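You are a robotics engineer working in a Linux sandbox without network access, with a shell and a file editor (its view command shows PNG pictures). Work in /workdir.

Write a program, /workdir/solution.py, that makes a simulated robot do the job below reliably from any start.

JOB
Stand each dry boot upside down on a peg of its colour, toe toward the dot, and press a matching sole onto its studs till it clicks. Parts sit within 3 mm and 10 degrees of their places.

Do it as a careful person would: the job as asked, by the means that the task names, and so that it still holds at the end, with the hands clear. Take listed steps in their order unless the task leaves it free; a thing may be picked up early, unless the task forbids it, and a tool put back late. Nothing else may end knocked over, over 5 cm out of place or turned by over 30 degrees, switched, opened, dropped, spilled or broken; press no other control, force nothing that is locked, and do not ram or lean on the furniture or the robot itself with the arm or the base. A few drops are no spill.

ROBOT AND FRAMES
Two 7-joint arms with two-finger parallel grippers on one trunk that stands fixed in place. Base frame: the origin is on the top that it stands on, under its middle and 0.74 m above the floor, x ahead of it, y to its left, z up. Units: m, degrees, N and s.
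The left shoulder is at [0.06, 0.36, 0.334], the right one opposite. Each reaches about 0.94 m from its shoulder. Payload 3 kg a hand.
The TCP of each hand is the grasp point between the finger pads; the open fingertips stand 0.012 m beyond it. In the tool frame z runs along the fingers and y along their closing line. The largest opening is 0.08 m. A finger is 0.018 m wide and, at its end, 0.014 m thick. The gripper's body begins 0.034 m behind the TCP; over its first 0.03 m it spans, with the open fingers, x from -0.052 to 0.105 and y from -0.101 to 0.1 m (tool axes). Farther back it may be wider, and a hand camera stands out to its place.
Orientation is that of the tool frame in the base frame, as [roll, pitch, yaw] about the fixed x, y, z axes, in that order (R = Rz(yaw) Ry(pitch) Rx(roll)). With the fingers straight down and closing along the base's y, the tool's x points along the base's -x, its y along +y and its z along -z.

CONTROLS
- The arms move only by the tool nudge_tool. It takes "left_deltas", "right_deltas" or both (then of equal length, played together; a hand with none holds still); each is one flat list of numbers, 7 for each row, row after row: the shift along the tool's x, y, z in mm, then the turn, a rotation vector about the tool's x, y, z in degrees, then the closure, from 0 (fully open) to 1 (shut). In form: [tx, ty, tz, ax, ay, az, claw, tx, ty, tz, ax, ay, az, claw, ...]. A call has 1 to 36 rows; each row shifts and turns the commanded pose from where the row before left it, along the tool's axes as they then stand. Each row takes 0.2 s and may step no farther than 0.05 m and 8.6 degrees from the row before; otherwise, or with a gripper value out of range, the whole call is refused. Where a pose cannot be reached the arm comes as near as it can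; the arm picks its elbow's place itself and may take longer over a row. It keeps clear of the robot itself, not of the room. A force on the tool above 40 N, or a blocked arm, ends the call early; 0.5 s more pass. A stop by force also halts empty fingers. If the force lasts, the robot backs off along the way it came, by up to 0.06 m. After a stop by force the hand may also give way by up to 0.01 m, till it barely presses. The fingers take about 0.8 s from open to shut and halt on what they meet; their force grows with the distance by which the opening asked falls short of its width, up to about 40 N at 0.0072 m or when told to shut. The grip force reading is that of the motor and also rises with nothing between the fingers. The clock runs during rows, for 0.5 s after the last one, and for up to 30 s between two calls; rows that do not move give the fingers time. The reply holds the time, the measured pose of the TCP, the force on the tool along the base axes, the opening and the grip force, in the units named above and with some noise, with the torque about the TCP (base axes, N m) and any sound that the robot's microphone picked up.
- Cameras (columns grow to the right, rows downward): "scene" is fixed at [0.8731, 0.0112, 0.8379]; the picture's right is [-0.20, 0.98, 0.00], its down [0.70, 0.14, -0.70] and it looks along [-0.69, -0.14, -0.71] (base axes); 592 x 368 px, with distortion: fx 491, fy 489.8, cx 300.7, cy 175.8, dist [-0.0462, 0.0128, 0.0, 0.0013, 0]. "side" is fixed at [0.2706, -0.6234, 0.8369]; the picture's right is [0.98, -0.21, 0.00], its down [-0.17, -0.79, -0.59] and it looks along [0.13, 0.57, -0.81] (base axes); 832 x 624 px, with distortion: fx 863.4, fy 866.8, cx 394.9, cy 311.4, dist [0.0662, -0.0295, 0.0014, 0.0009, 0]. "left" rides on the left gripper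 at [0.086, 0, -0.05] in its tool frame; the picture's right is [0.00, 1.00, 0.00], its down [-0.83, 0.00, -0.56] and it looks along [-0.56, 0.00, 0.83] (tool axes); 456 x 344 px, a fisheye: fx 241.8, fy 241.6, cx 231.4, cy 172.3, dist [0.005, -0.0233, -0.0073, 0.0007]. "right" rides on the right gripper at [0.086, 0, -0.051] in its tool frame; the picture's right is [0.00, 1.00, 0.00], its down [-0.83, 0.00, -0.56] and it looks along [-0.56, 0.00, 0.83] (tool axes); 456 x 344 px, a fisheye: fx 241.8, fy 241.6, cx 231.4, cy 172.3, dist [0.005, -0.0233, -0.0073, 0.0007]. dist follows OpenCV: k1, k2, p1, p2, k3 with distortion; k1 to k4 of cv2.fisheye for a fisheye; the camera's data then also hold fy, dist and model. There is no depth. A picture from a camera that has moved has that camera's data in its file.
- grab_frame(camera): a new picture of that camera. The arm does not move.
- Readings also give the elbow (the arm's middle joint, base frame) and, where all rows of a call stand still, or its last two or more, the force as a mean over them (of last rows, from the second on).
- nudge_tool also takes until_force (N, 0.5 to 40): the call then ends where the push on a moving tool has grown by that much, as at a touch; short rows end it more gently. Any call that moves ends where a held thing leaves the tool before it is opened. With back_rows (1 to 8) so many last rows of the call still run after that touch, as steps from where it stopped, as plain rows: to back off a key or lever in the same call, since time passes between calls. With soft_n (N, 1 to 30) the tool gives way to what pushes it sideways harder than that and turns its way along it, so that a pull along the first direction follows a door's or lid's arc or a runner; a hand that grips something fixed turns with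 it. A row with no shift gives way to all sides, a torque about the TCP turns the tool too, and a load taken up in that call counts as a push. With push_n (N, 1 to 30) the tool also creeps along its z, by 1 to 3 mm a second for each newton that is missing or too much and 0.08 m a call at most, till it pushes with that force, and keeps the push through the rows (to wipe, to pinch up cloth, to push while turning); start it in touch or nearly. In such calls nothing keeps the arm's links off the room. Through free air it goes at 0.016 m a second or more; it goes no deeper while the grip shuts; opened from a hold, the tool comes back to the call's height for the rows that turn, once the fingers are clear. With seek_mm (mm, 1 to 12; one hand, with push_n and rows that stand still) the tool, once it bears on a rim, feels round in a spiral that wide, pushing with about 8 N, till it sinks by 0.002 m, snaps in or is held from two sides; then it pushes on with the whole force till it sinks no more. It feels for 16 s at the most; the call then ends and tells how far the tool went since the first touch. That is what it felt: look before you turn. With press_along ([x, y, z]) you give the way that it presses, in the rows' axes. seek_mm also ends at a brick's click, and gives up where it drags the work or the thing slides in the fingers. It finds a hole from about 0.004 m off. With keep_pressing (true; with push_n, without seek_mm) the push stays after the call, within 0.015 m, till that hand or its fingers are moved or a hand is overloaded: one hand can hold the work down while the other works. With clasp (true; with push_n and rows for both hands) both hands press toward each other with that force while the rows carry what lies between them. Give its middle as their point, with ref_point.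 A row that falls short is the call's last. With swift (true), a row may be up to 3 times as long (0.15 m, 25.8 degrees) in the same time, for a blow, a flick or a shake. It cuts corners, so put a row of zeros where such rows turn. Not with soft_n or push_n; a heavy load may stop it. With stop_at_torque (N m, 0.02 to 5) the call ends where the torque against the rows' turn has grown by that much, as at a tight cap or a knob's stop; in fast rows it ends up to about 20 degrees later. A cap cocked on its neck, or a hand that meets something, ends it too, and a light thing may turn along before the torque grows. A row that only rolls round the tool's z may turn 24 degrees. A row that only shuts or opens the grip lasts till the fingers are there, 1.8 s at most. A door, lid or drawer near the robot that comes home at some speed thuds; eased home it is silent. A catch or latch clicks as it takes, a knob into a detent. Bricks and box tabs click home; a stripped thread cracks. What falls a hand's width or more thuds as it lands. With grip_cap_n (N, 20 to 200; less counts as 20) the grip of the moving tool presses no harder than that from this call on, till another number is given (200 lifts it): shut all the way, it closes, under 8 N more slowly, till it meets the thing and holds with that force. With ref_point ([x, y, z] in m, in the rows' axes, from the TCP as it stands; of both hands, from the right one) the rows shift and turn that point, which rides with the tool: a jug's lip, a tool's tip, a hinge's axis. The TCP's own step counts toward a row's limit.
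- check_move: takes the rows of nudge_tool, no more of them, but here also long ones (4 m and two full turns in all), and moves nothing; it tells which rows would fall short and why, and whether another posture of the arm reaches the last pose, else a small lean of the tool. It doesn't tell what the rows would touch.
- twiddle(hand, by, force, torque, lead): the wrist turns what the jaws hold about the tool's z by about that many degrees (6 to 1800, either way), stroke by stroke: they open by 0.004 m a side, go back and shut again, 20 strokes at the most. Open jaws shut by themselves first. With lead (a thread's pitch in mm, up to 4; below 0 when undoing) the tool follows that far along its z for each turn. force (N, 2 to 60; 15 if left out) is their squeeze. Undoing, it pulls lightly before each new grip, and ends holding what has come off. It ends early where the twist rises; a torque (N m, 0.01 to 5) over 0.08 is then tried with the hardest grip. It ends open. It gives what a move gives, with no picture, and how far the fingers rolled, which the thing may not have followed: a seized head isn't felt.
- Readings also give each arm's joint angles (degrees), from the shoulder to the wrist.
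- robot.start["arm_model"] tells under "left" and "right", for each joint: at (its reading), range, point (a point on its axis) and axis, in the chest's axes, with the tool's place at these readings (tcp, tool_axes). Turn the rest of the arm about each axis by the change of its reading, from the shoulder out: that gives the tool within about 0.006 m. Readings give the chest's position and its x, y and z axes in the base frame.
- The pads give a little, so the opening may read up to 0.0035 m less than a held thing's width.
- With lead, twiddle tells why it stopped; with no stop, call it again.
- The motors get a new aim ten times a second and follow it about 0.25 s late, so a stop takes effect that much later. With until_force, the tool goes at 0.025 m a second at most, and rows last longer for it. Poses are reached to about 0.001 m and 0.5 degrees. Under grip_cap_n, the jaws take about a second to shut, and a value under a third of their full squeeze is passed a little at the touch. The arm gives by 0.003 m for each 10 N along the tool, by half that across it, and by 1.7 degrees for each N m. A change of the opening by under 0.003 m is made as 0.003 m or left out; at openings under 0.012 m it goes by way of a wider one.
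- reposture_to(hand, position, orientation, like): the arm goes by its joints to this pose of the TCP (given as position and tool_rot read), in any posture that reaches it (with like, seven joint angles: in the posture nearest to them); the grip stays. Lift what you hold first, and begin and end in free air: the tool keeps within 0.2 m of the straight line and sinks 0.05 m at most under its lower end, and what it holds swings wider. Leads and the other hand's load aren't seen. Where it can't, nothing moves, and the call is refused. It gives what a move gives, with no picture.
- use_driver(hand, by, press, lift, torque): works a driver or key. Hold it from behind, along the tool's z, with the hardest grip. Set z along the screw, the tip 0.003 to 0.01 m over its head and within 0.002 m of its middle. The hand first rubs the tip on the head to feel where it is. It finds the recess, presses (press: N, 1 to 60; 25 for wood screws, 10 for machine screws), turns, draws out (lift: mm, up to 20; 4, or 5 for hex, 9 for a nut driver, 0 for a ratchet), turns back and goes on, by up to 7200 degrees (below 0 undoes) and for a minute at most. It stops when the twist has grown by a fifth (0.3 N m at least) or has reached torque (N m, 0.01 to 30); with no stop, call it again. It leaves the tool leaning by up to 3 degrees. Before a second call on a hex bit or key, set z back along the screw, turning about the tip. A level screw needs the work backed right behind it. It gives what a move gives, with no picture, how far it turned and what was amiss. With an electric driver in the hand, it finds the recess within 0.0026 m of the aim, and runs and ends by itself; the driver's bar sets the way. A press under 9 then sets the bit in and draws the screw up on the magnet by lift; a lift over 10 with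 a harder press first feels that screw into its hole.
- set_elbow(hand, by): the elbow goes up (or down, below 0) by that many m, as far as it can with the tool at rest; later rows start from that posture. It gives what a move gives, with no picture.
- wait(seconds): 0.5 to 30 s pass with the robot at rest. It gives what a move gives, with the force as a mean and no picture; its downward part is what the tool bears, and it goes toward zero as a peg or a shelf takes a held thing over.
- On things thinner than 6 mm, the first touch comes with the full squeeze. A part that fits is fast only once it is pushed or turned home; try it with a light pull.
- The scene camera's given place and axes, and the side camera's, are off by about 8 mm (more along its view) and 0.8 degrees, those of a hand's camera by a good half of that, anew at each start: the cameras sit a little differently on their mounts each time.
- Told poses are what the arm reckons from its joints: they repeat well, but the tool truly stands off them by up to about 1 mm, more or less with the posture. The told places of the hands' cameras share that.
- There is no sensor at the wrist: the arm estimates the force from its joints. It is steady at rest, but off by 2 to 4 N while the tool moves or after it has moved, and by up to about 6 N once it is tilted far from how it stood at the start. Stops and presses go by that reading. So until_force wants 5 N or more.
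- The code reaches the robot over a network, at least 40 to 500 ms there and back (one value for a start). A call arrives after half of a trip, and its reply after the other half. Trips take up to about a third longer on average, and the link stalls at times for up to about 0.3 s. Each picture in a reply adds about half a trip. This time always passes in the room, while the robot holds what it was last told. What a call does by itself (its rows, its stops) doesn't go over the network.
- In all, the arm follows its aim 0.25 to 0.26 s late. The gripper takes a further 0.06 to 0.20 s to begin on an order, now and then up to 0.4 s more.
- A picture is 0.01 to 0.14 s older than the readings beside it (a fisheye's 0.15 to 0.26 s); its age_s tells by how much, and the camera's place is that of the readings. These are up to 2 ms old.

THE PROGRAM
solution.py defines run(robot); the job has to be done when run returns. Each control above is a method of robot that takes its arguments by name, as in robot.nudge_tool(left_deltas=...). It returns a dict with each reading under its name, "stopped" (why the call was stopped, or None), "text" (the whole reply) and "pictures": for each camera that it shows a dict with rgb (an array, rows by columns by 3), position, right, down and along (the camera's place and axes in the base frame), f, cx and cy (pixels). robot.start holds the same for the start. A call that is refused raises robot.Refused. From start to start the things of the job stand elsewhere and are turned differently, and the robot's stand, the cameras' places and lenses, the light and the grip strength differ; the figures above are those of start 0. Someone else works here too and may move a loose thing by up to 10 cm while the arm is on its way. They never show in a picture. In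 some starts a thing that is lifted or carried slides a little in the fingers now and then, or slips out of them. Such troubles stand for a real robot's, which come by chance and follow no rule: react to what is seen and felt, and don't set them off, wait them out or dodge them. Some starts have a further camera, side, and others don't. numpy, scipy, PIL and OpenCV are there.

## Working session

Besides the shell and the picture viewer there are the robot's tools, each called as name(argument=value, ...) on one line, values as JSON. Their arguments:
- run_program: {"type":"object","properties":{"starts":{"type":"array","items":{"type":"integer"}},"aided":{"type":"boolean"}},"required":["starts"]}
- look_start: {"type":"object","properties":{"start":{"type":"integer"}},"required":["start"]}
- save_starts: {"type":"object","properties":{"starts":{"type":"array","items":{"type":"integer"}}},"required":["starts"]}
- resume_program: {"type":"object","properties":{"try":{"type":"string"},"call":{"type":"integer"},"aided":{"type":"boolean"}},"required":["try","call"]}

Start 0 reads:
t: 0.0
left_position: [0.6369, 0.2141, 0.2577]
left_tool_rot: [180.0, 0.0, 180.0]
left_contact_force: [0.0, 0.0, 0.0]
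left_moment: [0.0, 0.0, 0.0]
left_opening: 0.08
left_grasp_force: 0.0
left_joint angles: [8.0, 12.5, 6.5, 113.8, -1.7, 53.8, 15.4]
left_elbow: [0.2062, 0.3298, 0.6249]
right_position: [0.5755, -0.2873, 0.3468]
right_tool_rot: [180.0, 0.1, 179.9]
right_contact_force: [0.0, 0.0, 0.0]
right_moment: [0.0, 0.0, 0.0]
right_opening: 0.08
right_grasp_force: 0.0
right_joint angles: [4.5, -5.3, 3.4, 122.5, 0.4, 62.7, 7.8]
right_elbow: [0.113, -0.351, 0.6561]
chest position: [0.0, -0.0, 0.3339]
chest axes: [[1.0, 0.0, 0.0], [0.0, 1.0, 0.0], [0.0, 0.0, 1.0]]
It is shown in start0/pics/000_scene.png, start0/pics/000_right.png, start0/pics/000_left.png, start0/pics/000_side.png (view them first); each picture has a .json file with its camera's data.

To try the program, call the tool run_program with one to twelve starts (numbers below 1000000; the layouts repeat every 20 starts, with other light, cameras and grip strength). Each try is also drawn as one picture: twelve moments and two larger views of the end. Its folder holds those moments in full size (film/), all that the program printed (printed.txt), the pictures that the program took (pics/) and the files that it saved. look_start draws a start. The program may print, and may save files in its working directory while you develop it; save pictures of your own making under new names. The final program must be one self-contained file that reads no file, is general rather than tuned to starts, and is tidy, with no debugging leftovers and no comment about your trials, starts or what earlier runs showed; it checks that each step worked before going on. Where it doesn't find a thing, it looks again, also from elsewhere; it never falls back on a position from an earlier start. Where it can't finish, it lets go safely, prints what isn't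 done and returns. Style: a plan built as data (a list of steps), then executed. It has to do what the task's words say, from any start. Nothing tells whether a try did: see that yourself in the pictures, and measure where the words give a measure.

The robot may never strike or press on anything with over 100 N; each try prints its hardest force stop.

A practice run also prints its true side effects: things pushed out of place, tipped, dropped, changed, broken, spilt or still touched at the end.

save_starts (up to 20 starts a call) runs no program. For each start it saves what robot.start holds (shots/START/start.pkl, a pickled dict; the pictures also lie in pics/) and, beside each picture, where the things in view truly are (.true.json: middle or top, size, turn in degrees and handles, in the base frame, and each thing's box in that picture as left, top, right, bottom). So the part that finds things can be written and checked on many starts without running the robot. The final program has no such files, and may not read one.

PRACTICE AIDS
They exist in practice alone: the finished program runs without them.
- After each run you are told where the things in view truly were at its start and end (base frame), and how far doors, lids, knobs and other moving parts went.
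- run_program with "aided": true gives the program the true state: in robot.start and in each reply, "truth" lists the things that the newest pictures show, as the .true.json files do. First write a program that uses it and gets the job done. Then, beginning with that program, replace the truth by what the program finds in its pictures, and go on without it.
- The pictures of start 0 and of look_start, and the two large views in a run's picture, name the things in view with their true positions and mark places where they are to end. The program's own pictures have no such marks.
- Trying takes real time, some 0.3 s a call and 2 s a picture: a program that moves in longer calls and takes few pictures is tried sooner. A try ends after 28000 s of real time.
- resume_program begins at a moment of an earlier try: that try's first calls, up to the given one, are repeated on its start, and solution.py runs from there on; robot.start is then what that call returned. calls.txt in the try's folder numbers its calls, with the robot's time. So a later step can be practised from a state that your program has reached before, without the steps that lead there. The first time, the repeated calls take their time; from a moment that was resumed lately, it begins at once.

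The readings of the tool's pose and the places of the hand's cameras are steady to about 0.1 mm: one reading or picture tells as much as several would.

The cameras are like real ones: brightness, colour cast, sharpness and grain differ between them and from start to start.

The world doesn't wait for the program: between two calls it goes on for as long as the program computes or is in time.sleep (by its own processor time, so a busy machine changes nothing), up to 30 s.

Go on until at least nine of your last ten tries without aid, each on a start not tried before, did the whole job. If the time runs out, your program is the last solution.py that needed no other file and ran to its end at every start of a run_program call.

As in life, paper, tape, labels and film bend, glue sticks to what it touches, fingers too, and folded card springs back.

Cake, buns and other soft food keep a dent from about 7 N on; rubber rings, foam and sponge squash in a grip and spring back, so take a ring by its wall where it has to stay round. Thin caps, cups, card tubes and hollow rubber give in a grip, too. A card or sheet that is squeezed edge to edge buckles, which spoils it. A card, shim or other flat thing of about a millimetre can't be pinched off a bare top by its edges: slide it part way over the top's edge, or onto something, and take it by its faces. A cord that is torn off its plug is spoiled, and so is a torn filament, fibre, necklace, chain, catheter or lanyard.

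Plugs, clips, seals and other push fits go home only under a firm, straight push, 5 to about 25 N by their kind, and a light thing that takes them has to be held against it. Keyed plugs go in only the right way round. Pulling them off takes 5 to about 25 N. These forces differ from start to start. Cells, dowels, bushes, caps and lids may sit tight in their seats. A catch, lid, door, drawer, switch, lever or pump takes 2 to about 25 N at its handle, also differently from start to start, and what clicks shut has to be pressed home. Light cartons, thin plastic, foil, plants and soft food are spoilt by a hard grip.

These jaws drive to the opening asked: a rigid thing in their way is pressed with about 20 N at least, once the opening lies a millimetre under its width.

```bash
cd /workdir; ls -laR . | head -50; cat start0/pics/*.json; nproc; python3 -V; python3 -c "import cv2,numpy,scipy;print(cv2.__version__,numpy.__version__,scipy.__version__)"
```

```text
.:
total 16
drwxr-xr-x  4 agent agent 4096 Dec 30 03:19 .
drwxr-xr-x 22 root  root  4096 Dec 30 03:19 ..
drwxr-xr-x  2 agent agent 4096 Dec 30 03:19 pics
drwxr-xr-x  3 agent agent 4096 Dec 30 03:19 start0

./pics:
total 8
drwxr-xr-x 2 agent agent 4096 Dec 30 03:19 .
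drwxr-xr-x 4 agent agent 4096 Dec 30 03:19 ..

./start0:
total 12
drwxr-xr-x 3 agent agent 4096 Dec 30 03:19 .
drwxr-xr-x 4 agent agent 4096 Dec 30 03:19 ..
drwxr-xr-x 2 agent agent 4096 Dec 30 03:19 pics

./start0/pics:
total 1496
drwxr-xr-x 2 agent agent   4096 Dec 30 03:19 .
drwxr-xr-x 3 agent agent   4096 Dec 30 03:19 ..
-rw-r--r-- 1 agent agent    270 Jan  1  1970 000_left.json
-rw-r--r-- 1 agent agent 205833 Jan  1  1970 000_left.png
-rw-r--r-- 1 agent agent    270 Jan  1  1970 000_right.json
-rw-r--r-- 1 agent agent 192978 Jan  1  1970 000_right.png
-rw-r--r-- 1 agent agent    272 Jan  1  1970 000_scene.json
-rw-r--r-- 1 agent agent 320008 Jan  1  1970 000_scene.png
-rw-r--r-- 1 agent agent    276 Jan  1  1970 000_side.json
-rw-r--r-- 1 agent agent 777104 Jan  1  1970 000_side.png
{"position": [0.5507, 0.2143, 0.3072], "right": [-0.0015, 1.0, 0.0002], "down": [0.8264, 0.0011, 0.5631], "along": [0.5631, 0.001, -0.8264], "f": 241.8, "cx": 231.4, "cy": 172.3, "fy": 241.6, "dist": [0.005, -0.0233, -0.0073, 0.0007], "model": "fisheye", "age_s": 0.231}{"position": [0.4907, -0.2882, 0.3965], "right": [-0.0002, 1.0, 0.0003], "down": [0.8262, -0.0, 0.5634], "along": [0.5634, 0.0004, -0.8262], "f": 241.8, "cx": 231.4, "cy": 172.3, "fy": 241.6, "dist": [0.005, -0.0233, -0.0073, 0.0007], "model": "fisheye", "age_s": 0.214}{"position": [0.8731, 0.0112, 0.8379], "right": [-0.1972, 0.9804, 0.0], "down": [0.7008, 0.141, -0.6993], "along": [-0.6855, -0.1379, -0.7148], "f": 491.0, "cx": 300.7, "cy": 175.8, "fy": 489.8, "dist": [-0.0462, 0.0128, 0.0, 0.0013, 0], "model": "radial", "age_s": 0.045}{"position": [0.2706, -0.6234, 0.8369], "right": [0.9769, -0.2138, 0.0], "down": [-0.173, -0.7901, -0.5881], "along": [0.1257, 0.5745, -0.8088], "f": 863.4, "cx": 394.9, "cy": 311.4, "fy": 866.8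, "dist": [0.0662, -0.0295, 0.0014, 0.0009, 0], "model": "radial", "age_s": 0.106}2
Python 3.13.15
4.12.0 2.3.5 1.16.1
```

View /workdir/start0/pics/000_scene.png

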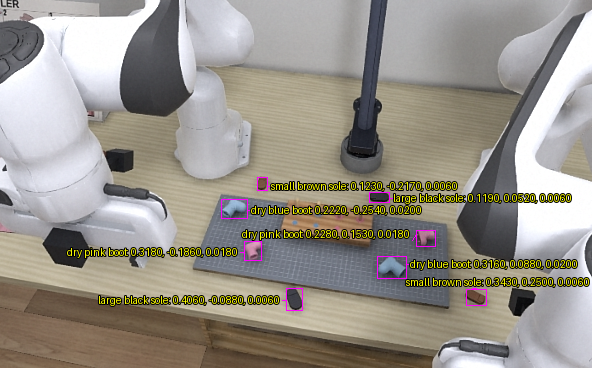

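View /workdir/start0/pics/000_side.png

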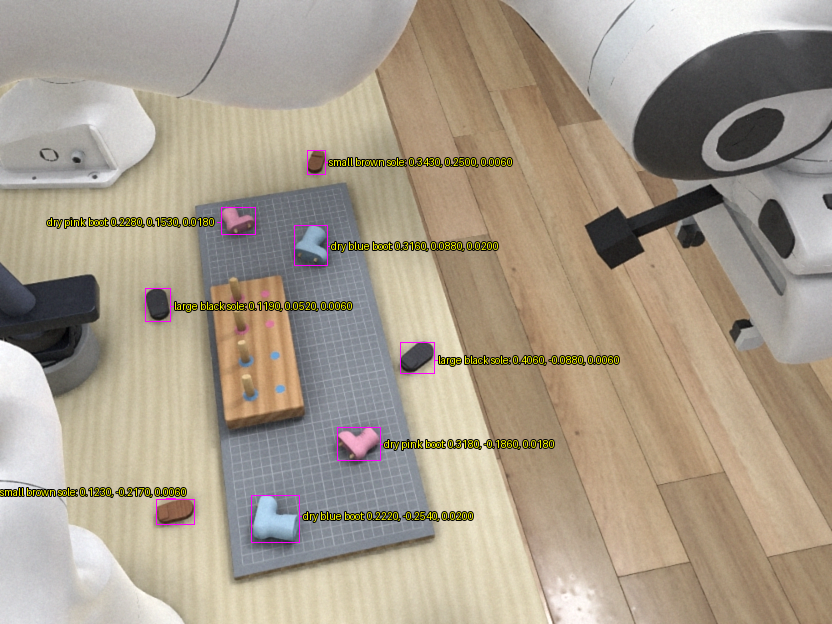

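View /workdir/start0/pics/000_left.png

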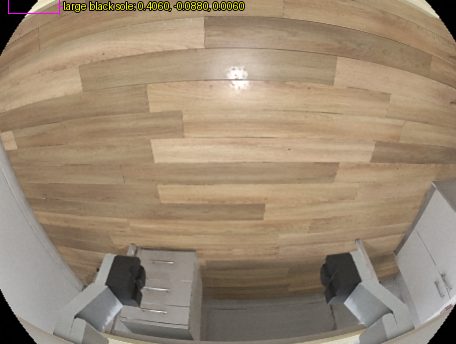

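View /workdir/start0/pics/000_right.png

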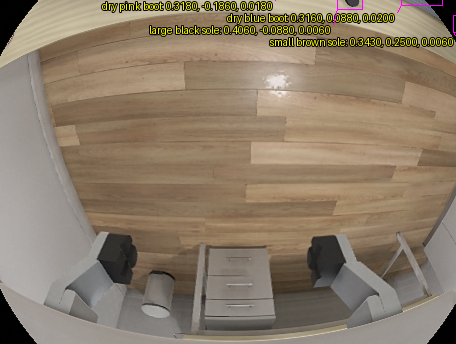

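save_starts(starts=[0,1,2,3,4,5,6,7,8,9,10,11,12,13,14,15,16,17,18,19])

```text
shots/0: start.pkl, pics/000_scene.true.json, pics/000_right.true.json, pics/000_left.true.json, pics/000_side.true.json
shots/1: start.pkl, pics/000_scene.true.json, pics/000_right.true.json, pics/000_left.true.json, pics/000_side.true.json
shots/2: start.pkl, pics/000_scene.true.json, pics/000_right.true.json, pics/000_left.true.json, pics/000_side.true.json
shots/3: start.pkl, pics/000_scene.true.json, pics/000_right.true.json, pics/000_left.true.json, pics/000_side.true.json
shots/4: start.pkl, pics/000_scene.true.json, pics/000_right.true.json, pics/000_left.true.json, pics/000_side.true.json
shots/5: start.pkl, pics/000_scene.true.json, pics/000_right.true.json, pics/000_left.true.json, pics/000_side.true.json
shots/6: start.pkl, pics/000_scene.true.json, pics/000_right.true.json, pics/000_left.true.json, pics/000_side.true.json
shots/7: start.pkl, pics/000_scene.true.json, pics/000_right.true.json, pics/000_left.true.json, pics/000_side.true.json
shots/8: start.pkl, pics/000_scene.true.json, pics/000_right.true.json, pics/000_left.true.json, pics/000_side.true.json
shots/9: start.pkl, pics/000_scene.true.json, pics/000_right.true.json, pics/000_left.true.json, pics/000_side.true.json
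shots/10: start.pkl, pics/000_scene.true.json, pics/000_right.true.json, pics/000_left.true.json, pics/000_side.true.json
shots/11: start.pkl, pics/000_scene.true.json, pics/000_right.true.json, pics/000_left.true.json, pics/000_side.true.json
shots/12: start.pkl, pics/000_scene.true.json, pics/000_right.true.json, pics/000_left.true.json, pics/000_side.true.json
shots/13: start.pkl, pics/000_scene.true.json, pics/000_right.true.json, pics/000_left.true.json, pics/000_side.true.json
shots/14: start.pkl, pics/000_scene.true.json, pics/000_right.true.json, pics/000_left.true.json, pics/000_side.true.json
shots/15: start.pkl, pics/000_scene.true.json, pics/000_right.true.json, pics/000_left.true.json, pics/000_side.true.json
shots/16: start.pkl, pics/000_scene.true.json, pics/000_right.true.json, pics/000_left.true.json, pics/000_side.true.json
shots/17: start.pkl, pics/000_scene.true.json, pics/000_right.true.json, pics/000_left.true.json, pics/000_side.true.json
shots/18: start.pkl, pics/000_scene.true.json, pics/000_right.true.json, pics/000_left.true.json, pics/000_side.true.json
shots/19: start.pkl, pics/000_scene.true.json, pics/000_right.true.json, pics/000_left.true.json, pics/000_side.true.json
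```

```bash
cd /workdir; ls -R shots/0 shots/1; cat shots/0/pics/000_scene.true.json; echo; cat shots/0/pics/000_side.true.json; python3 -c "
import pickle,pprint
s=pickle.load(open('shots/0/start.pkl','rb'))
for k,v in s.items():
    if k=='pictures':
        for c,p in v.items(): print(c,{a:(b.shape if a=='rgb' else b) for a,b in p.items()})
    else: print(k, v)
"
```

```text
shots/0:
pics
start.pkl

shots/0/pics:
000_left.json
000_left.png
000_left.true.json
000_right.json
000_right.png
000_right.true.json
000_scene.json
000_scene.png
000_scene.true.json
000_side.json
000_side.png
000_side.true.json

shots/1:
pics
start.pkl

shots/1/pics:
000_left.json
000_left.png
000_left.true.json
000_right.json
000_right.png
000_right.true.json
000_scene.json
000_scene.png
000_scene.true.json
000_side.json
000_side.png
000_side.true.json
{"time_s": 0.0, "things": [{"name": "dry blue boot", "centre": [0.222, -0.254, 0.02], "size": [0.022, 0.043, 0.044], "yaw": 17.0, "tilt": 93, "foot_top_z": [0.007, 0.033], "box": [221, 199, 247, 218]}, {"name": "dry blue boot", "centre": [0.316, 0.088, 0.02], "size": [0.022, 0.043, 0.044], "yaw": -120.0, "tilt": 90, "foot_top_z": [0.009, 0.031], "box": [377, 256, 406, 278]}, {"name": "dry pink boot", "centre": [0.318, -0.186, 0.018], "size": [0.018, 0.036, 0.036], "yaw": 66.0, "tilt": 93, "foot_top_z": [0.008, 0.029], "box": [244, 241, 261, 260]}, {"name": "dry pink boot", "centre": [0.228, 0.153, 0.018], "size": [0.018, 0.036, 0.036], "yaw": 106.0, "tilt": 90, "foot_top_z": [0.009, 0.027], "box": [416, 230, 435, 246]}, {"name": "large black sole", "centre": [0.119, 0.052, 0.006], "size": [0.024, 0.044, 0.011], "yaw": -173.0, "tilt": 0, "foot_top_z": [0.0, 0.011], "box": [369, 192, 389, 202]}, {"name": "large black sole", "centre": [0.406, -0.088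, 0.006], "size": [0.024, 0.044, 0.011], "yaw": 121.0, "tilt": 0, "foot_top_z": [0.0, 0.011], "box": [286, 288, 302, 310]}, {"name": "small brown sole", "centre": [0.343, 0.25, 0.006], "size": [0.02, 0.037, 0.011], "yaw": -23.0, "tilt": 0, "foot_top_z": [0.0, 0.011], "box": [466, 289, 486, 305]}, {"name": "small brown sole", "centre": [0.123, -0.217, 0.006], "size": [0.02, 0.037, 0.011], "yaw": 94.0, "tilt": 0, "foot_top_z": [0.0, 0.011], "box": [257, 177, 267, 190]}]}
{"time_s": 0.0, "things": [{"name": "dry blue boot", "centre": [0.222, -0.254, 0.02], "size": [0.022, 0.043, 0.044], "yaw": 17.0, "tilt": 93, "foot_top_z": [0.007, 0.033], "box": [251, 495, 299, 542]}, {"name": "dry blue boot", "centre": [0.316, 0.088, 0.02], "size": [0.022, 0.043, 0.044], "yaw": -120.0, "tilt": 90, "foot_top_z": [0.009, 0.031], "box": [294, 225, 327, 265]}, {"name": "dry pink boot", "centre": [0.318, -0.186, 0.018], "size": [0.018, 0.036, 0.036], "yaw": 66.0, "tilt": 93, "foot_top_z": [0.008, 0.029], "box": [337, 427, 380, 460]}, {"name": "dry pink boot", "centre": [0.228, 0.153, 0.018], "size": [0.018, 0.036, 0.036], "yaw": 106.0, "tilt": 90, "foot_top_z": [0.009, 0.027], "box": [221, 207, 255, 234]}, {"name": "large black sole", "centre": [0.119, 0.052, 0.006], "size": [0.024, 0.044, 0.011], "yaw": -173.0, "tilt": 0, "foot_top_z": [0.0, 0.011], "box": [145, 288, 170, 321]}, {"name": "large black sole", "centre": [0.406, -0.088, 0.006], "size": [0.024, 0.044, 0.011], "yaw": 121.0, "tilt": 0, "foot_top_z": [0.0, 0.011], "box": [400, 342, 434, 373]}, {"name": "small brown sole", "centre": [0.343, 0.25, 0.006], "size": [0.02, 0.037, 0.011], "yaw": -23.0, "tilt": 0, "foot_top_z": [0.0, 0.011], "box": [307, 150, 325, 174]}, {"name": "small brown sole", "centre": [0.123, -0.217, 0.006], "size":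 [0.02, 0.037, 0.011], "yaw": 94.0, "tilt": 0, "foot_top_z": [0.0, 0.011], "box": [156, 499, 194, 524]}]}stopped None
text t: 0.0
left_position: [0.6369, 0.2141, 0.2577]
left_tool_rot: [180.0, 0.0, 180.0]
left_contact_force: [0.0, 0.0, 0.0]
left_moment: [0.0, 0.0, 0.0]
left_opening: 0.08
left_grasp_force: 0.0
left_joint angles: [8.0, 12.5, 6.5, 113.8, -1.7, 53.8, 15.4]
left_elbow: [0.2062, 0.3298, 0.6249]
right_position: [0.5755, -0.2873, 0.3468]
right_tool_rot: [180.0, 0.1, 179.9]
right_contact_force: [0.0, 0.0, 0.0]
right_moment: [0.0, 0.0, 0.0]
right_opening: 0.08
right_grasp_force: 0.0
right_joint angles: [4.5, -5.3, 3.4, 122.5, 0.4, 62.7, 7.8]
right_elbow: [0.113, -0.351, 0.6561]
chest position: [0.0, -0.0, 0.3339]
chest axes: [[1.0, 0.0, 0.0], [0.0, 1.0, 0.0], [0.0, 0.0, 1.0]]
t 0.0
left_position [0.6369, 0.2141, 0.2577]
left_tool_rot [180.0, 0.0, 180.0]
left_contact_force [0.0, 0.0, 0.0]
left_moment [0.0, 0.0, 0.0]
left_opening 0.08
left_grasp_force 0.0
left_joint angles [8.0, 12.5, 6.5, 113.8, -1.7, 53.8, 15.4]
left_elbow [0.2062, 0.3298, 0.6249]
right_position [0.5755, -0.2873, 0.3468]
right_tool_rot [180.0, 0.1, 179.9]
right_contact_force [0.0, 0.0, 0.0]
right_moment [0.0, 0.0, 0.0]
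right_opening 0.08
right_grasp_force 0.0
right_joint angles [4.5, -5.3, 3.4, 122.5, 0.4, 62.7, 7.8]
right_elbow [0.113, -0.351, 0.6561]
chest position [0.0, -0.0, 0.3339]
chest axes [[1.0, 0.0, 0.0], [0.0, 1.0, 0.0], [0.0, 0.0, 1.0]]
scene {'position': array([0.8731, 0.0112, 0.8379]), 'right': array([-0.1972,  0.9804,  0.    ]), 'down': array([ 0.7008,  0.141 , -0.6993]), 'along': array([-0.6855, -0.1379, -0.7148]), 'f': 491.0, 'cx': 300.7, 'cy': 175.8, 'fy': 489.8, 'dist': array([-0.0462,  0.0128,  0.    ,  0.0013,  0.    ]), 'model': 'radial', 'age_s': 0.045, 'rgb': (368, 592, 3)}
right {'position': array([ 0.4907, -0.2882,  0.3965]), 'right': array([-2.e-04,  1.e+00,  3.e-04]), 'down': array([ 0.8262, -0.    ,  0.5634]), 'along': array([ 5.634e-01,  4.000e-04, -8.262e-01]), 'f': 241.8, 'cx': 231.4, 'cy': 172.3, 'fy': 241.6, 'dist': array([ 0.005 , -0.0233, -0.0073,  0.0007]), 'model': 'fisheye', 'age_s': 0.214, 'rgb': (344, 456, 3)}
left {'position': array([0.5507, 0.2143, 0.3072]), 'right': array([-1.5e-03,  1.0e+00,  2.0e-04]), 'down': array([0.8264, 0.0011, 0.5631]), 'along': array([ 0.5631,  0.001 , -0.8264]), 'f': 241.8, 'cx': 231.4, 'cy': 172.3, 'fy': 241.6, 'dist': array([ 0.005 , -0.0233, -0.0073,  0.0007]), 'model': 'fisheye', 'age_s': 0.231, 'rgb': (344, 456, 3)}
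side {'position': array([ 0.2706, -0.6234,  0.8369]), 'right': array([ 0.9769, -0.2138,  0.    ]), 'down': array([-0.173 , -0.7901, -0.5881]), 'along': array([ 0.1257,  0.5745, -0.8088]), 'f': 863.4, 'cx': 394.9, 'cy': 311.4, 'fy': 866.8, 'dist': array([ 0.0662, -0.0295,  0.0014,  0.0009,  0.    ]), 'model': 'radial', 'age_s': 0.106, 'rgb': (624, 832, 3)}
arm_model {'left': {'at': [8.03, 12.47, 6.48, 113.81, -1.75, 53.78, 15.39], 'range': [[-164.0, 164.0], [-99.0, 99.0], [-164.0, 164.0], [6.0, 174.0], [-164.0, 164.0], [-33.0, 179.0], [-209.0, 119.0]], 'point': [[0.06, 0.36, 0.0], [0.06, 0.36, 0.0], [0.1275, 0.3505, 0.3086], [0.2055, 0.3301, 0.2909], [0.5519, 0.2374, 0.1307], [0.5519, 0.2374, 0.1307], [0.6368, 0.2141, 0.0238]], 'axis': [[0.0, 0.0, -1.0], [0.1396, 0.9902, 0.0], [-0.2138, 0.0301, -0.9764], [0.2478, 0.9685, -0.0244], [-0.7782, 0.214, 0.5905], [0.2653, 0.9642, 0.0003], [-0.0006, -0.0001, 1.0]], 'slides': [False, False, False, False, False, False, False], 'tcp': [0.6369, 0.2141, -0.0762], 'tool_axes': [[-1.0, -0.0002, -0.0006], [-0.0002, 1.0, 0.0001], [0.0006, 0.0001, -1.0]]}, 'right': {'at': [4.49, -5.25, 3.44, 122.48, 0.38, 62.7, 7.8], 'range': [[-164.0, 164.0], [-99.0, 99.0], [-164.0, 164.0], [6.0, 174.0], [-164.0, 164.0], [-33.0, 179.0], [-209.0, 119.0]], 'point': [[0.06, -0.36, 0.0], [0.06, -0.36, 0.0], [0.0312, -0.3623, 0.3147], [0.1125, -0.3509, 0.3222], [0.4882, -0.2993, 0.2198], [0.4882, -0.2993, 0.2198], [0.5755, -0.2873, 0.1129]], 'axis': [[0.0, 0.0, 1.0], [-0.0783, 0.9969, 0.0], [-0.0913, -0.0072, 0.9958], [-0.1377, 0.9905, -0.0055], [0.881, 0.1199, -0.4577], [-0.1347, 0.9909, 0.0005], [0.001, 0.0006, -1.0]], 'slides': [False, False, False, False, False, False, False], 'tcp': [0.5756, -0.2873, 0.0129], 'tool_axes': [[-1.0, 0.0011, -0.001], [0.0011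, 1.0, 0.0006], [0.001, 0.0006, -1.0]]}}
```

```bash
cd /workdir; python3 -c "
import pickle,json,glob,os
import cv2,numpy as np
ims=[]
for i in range(20):
    s=pickle.load(open(f'shots/{i}/start.pkl','rb'))
    print('---',i,list(s.keys())[-6:], s['left_position'],s['right_position'],s['chest position'],s['arm_model']['left']['point'][0],s['arm_model']['right']['point'][0])
    for c in ['scene','side','left']:
        if c in s: print('  ',c,s[c]['position'],s[c]['along'],s[c]['f'],s[c]['rgb'].shape)
    seen={}
    for f in glob.glob(f'shots/{i}/pics/*.true.json'):
        for t in json.load(open(f))['things']:
            seen[(t['name'],tuple(t['centre']))]=t
    for k in sorted(seen): t=seen[k];print('    ',t['name'],t['centre'],t['size'],t['yaw'],t['tilt'],t['foot_top_z'],{a:b for a,b in t.items() if a not in ('name','centre','size','yaw','tilt','foot_top_z','box')})
    ims.append(cv2.resize(s['scene']['rgb'][:,:,::-1],(592,368)))
for k in range(4):
    g=ims[k*6:k*6+6]
    while len(g)<6: g.append(np.zeros_like(ims[0]))
    cv2.imwrite(f'pics/m{k}.png',np.vstack([np.hstack(g[0:2]),np.hstack(g[2:4]),np.hstack(g[4:6])]))
"
```

```text
--- 0 ['right_joint angles', 'right_elbow', 'chest position', 'chest axes', 'pictures', 'arm_model'] [0.6369, 0.2141, 0.2577] [0.5755, -0.2873, 0.3468] [0.0, -0.0, 0.3339] [0.06, 0.36, 0.0] [0.06, -0.36, 0.0]
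     dry blue boot [0.222, -0.254, 0.02] [0.022, 0.043, 0.044] 17.0 93 [0.007, 0.033] {}
     dry blue boot [0.316, 0.088, 0.02] [0.022, 0.043, 0.044] -120.0 90 [0.009, 0.031] {}
     dry pink boot [0.228, 0.153, 0.018] [0.018, 0.036, 0.036] 106.0 90 [0.009, 0.027] {}
     dry pink boot [0.318, -0.186, 0.018] [0.018, 0.036, 0.036] 66.0 93 [0.008, 0.029] {}
     large black sole [0.119, 0.052, 0.006] [0.024, 0.044, 0.011] -173.0 0 [0.0, 0.011] {}
     large black sole [0.406, -0.088, 0.006] [0.024, 0.044, 0.011] 121.0 0 [0.0, 0.011] {}
     small brown sole [0.123, -0.217, 0.006] [0.02, 0.037, 0.011] 94.0 0 [0.0, 0.011] {}
     small brown sole [0.343, 0.25, 0.006] [0.02, 0.037, 0.011] -23.0 0 [0.0, 0.011] {}Traceback (most recent call last):
  File "<string>", line 15, in <module>
    ims.append(cv2.resize(s['scene']['rgb'][:,:,::-1],(592,368)))
                          ~^^^^^^^^^
KeyError: 'scene'
```

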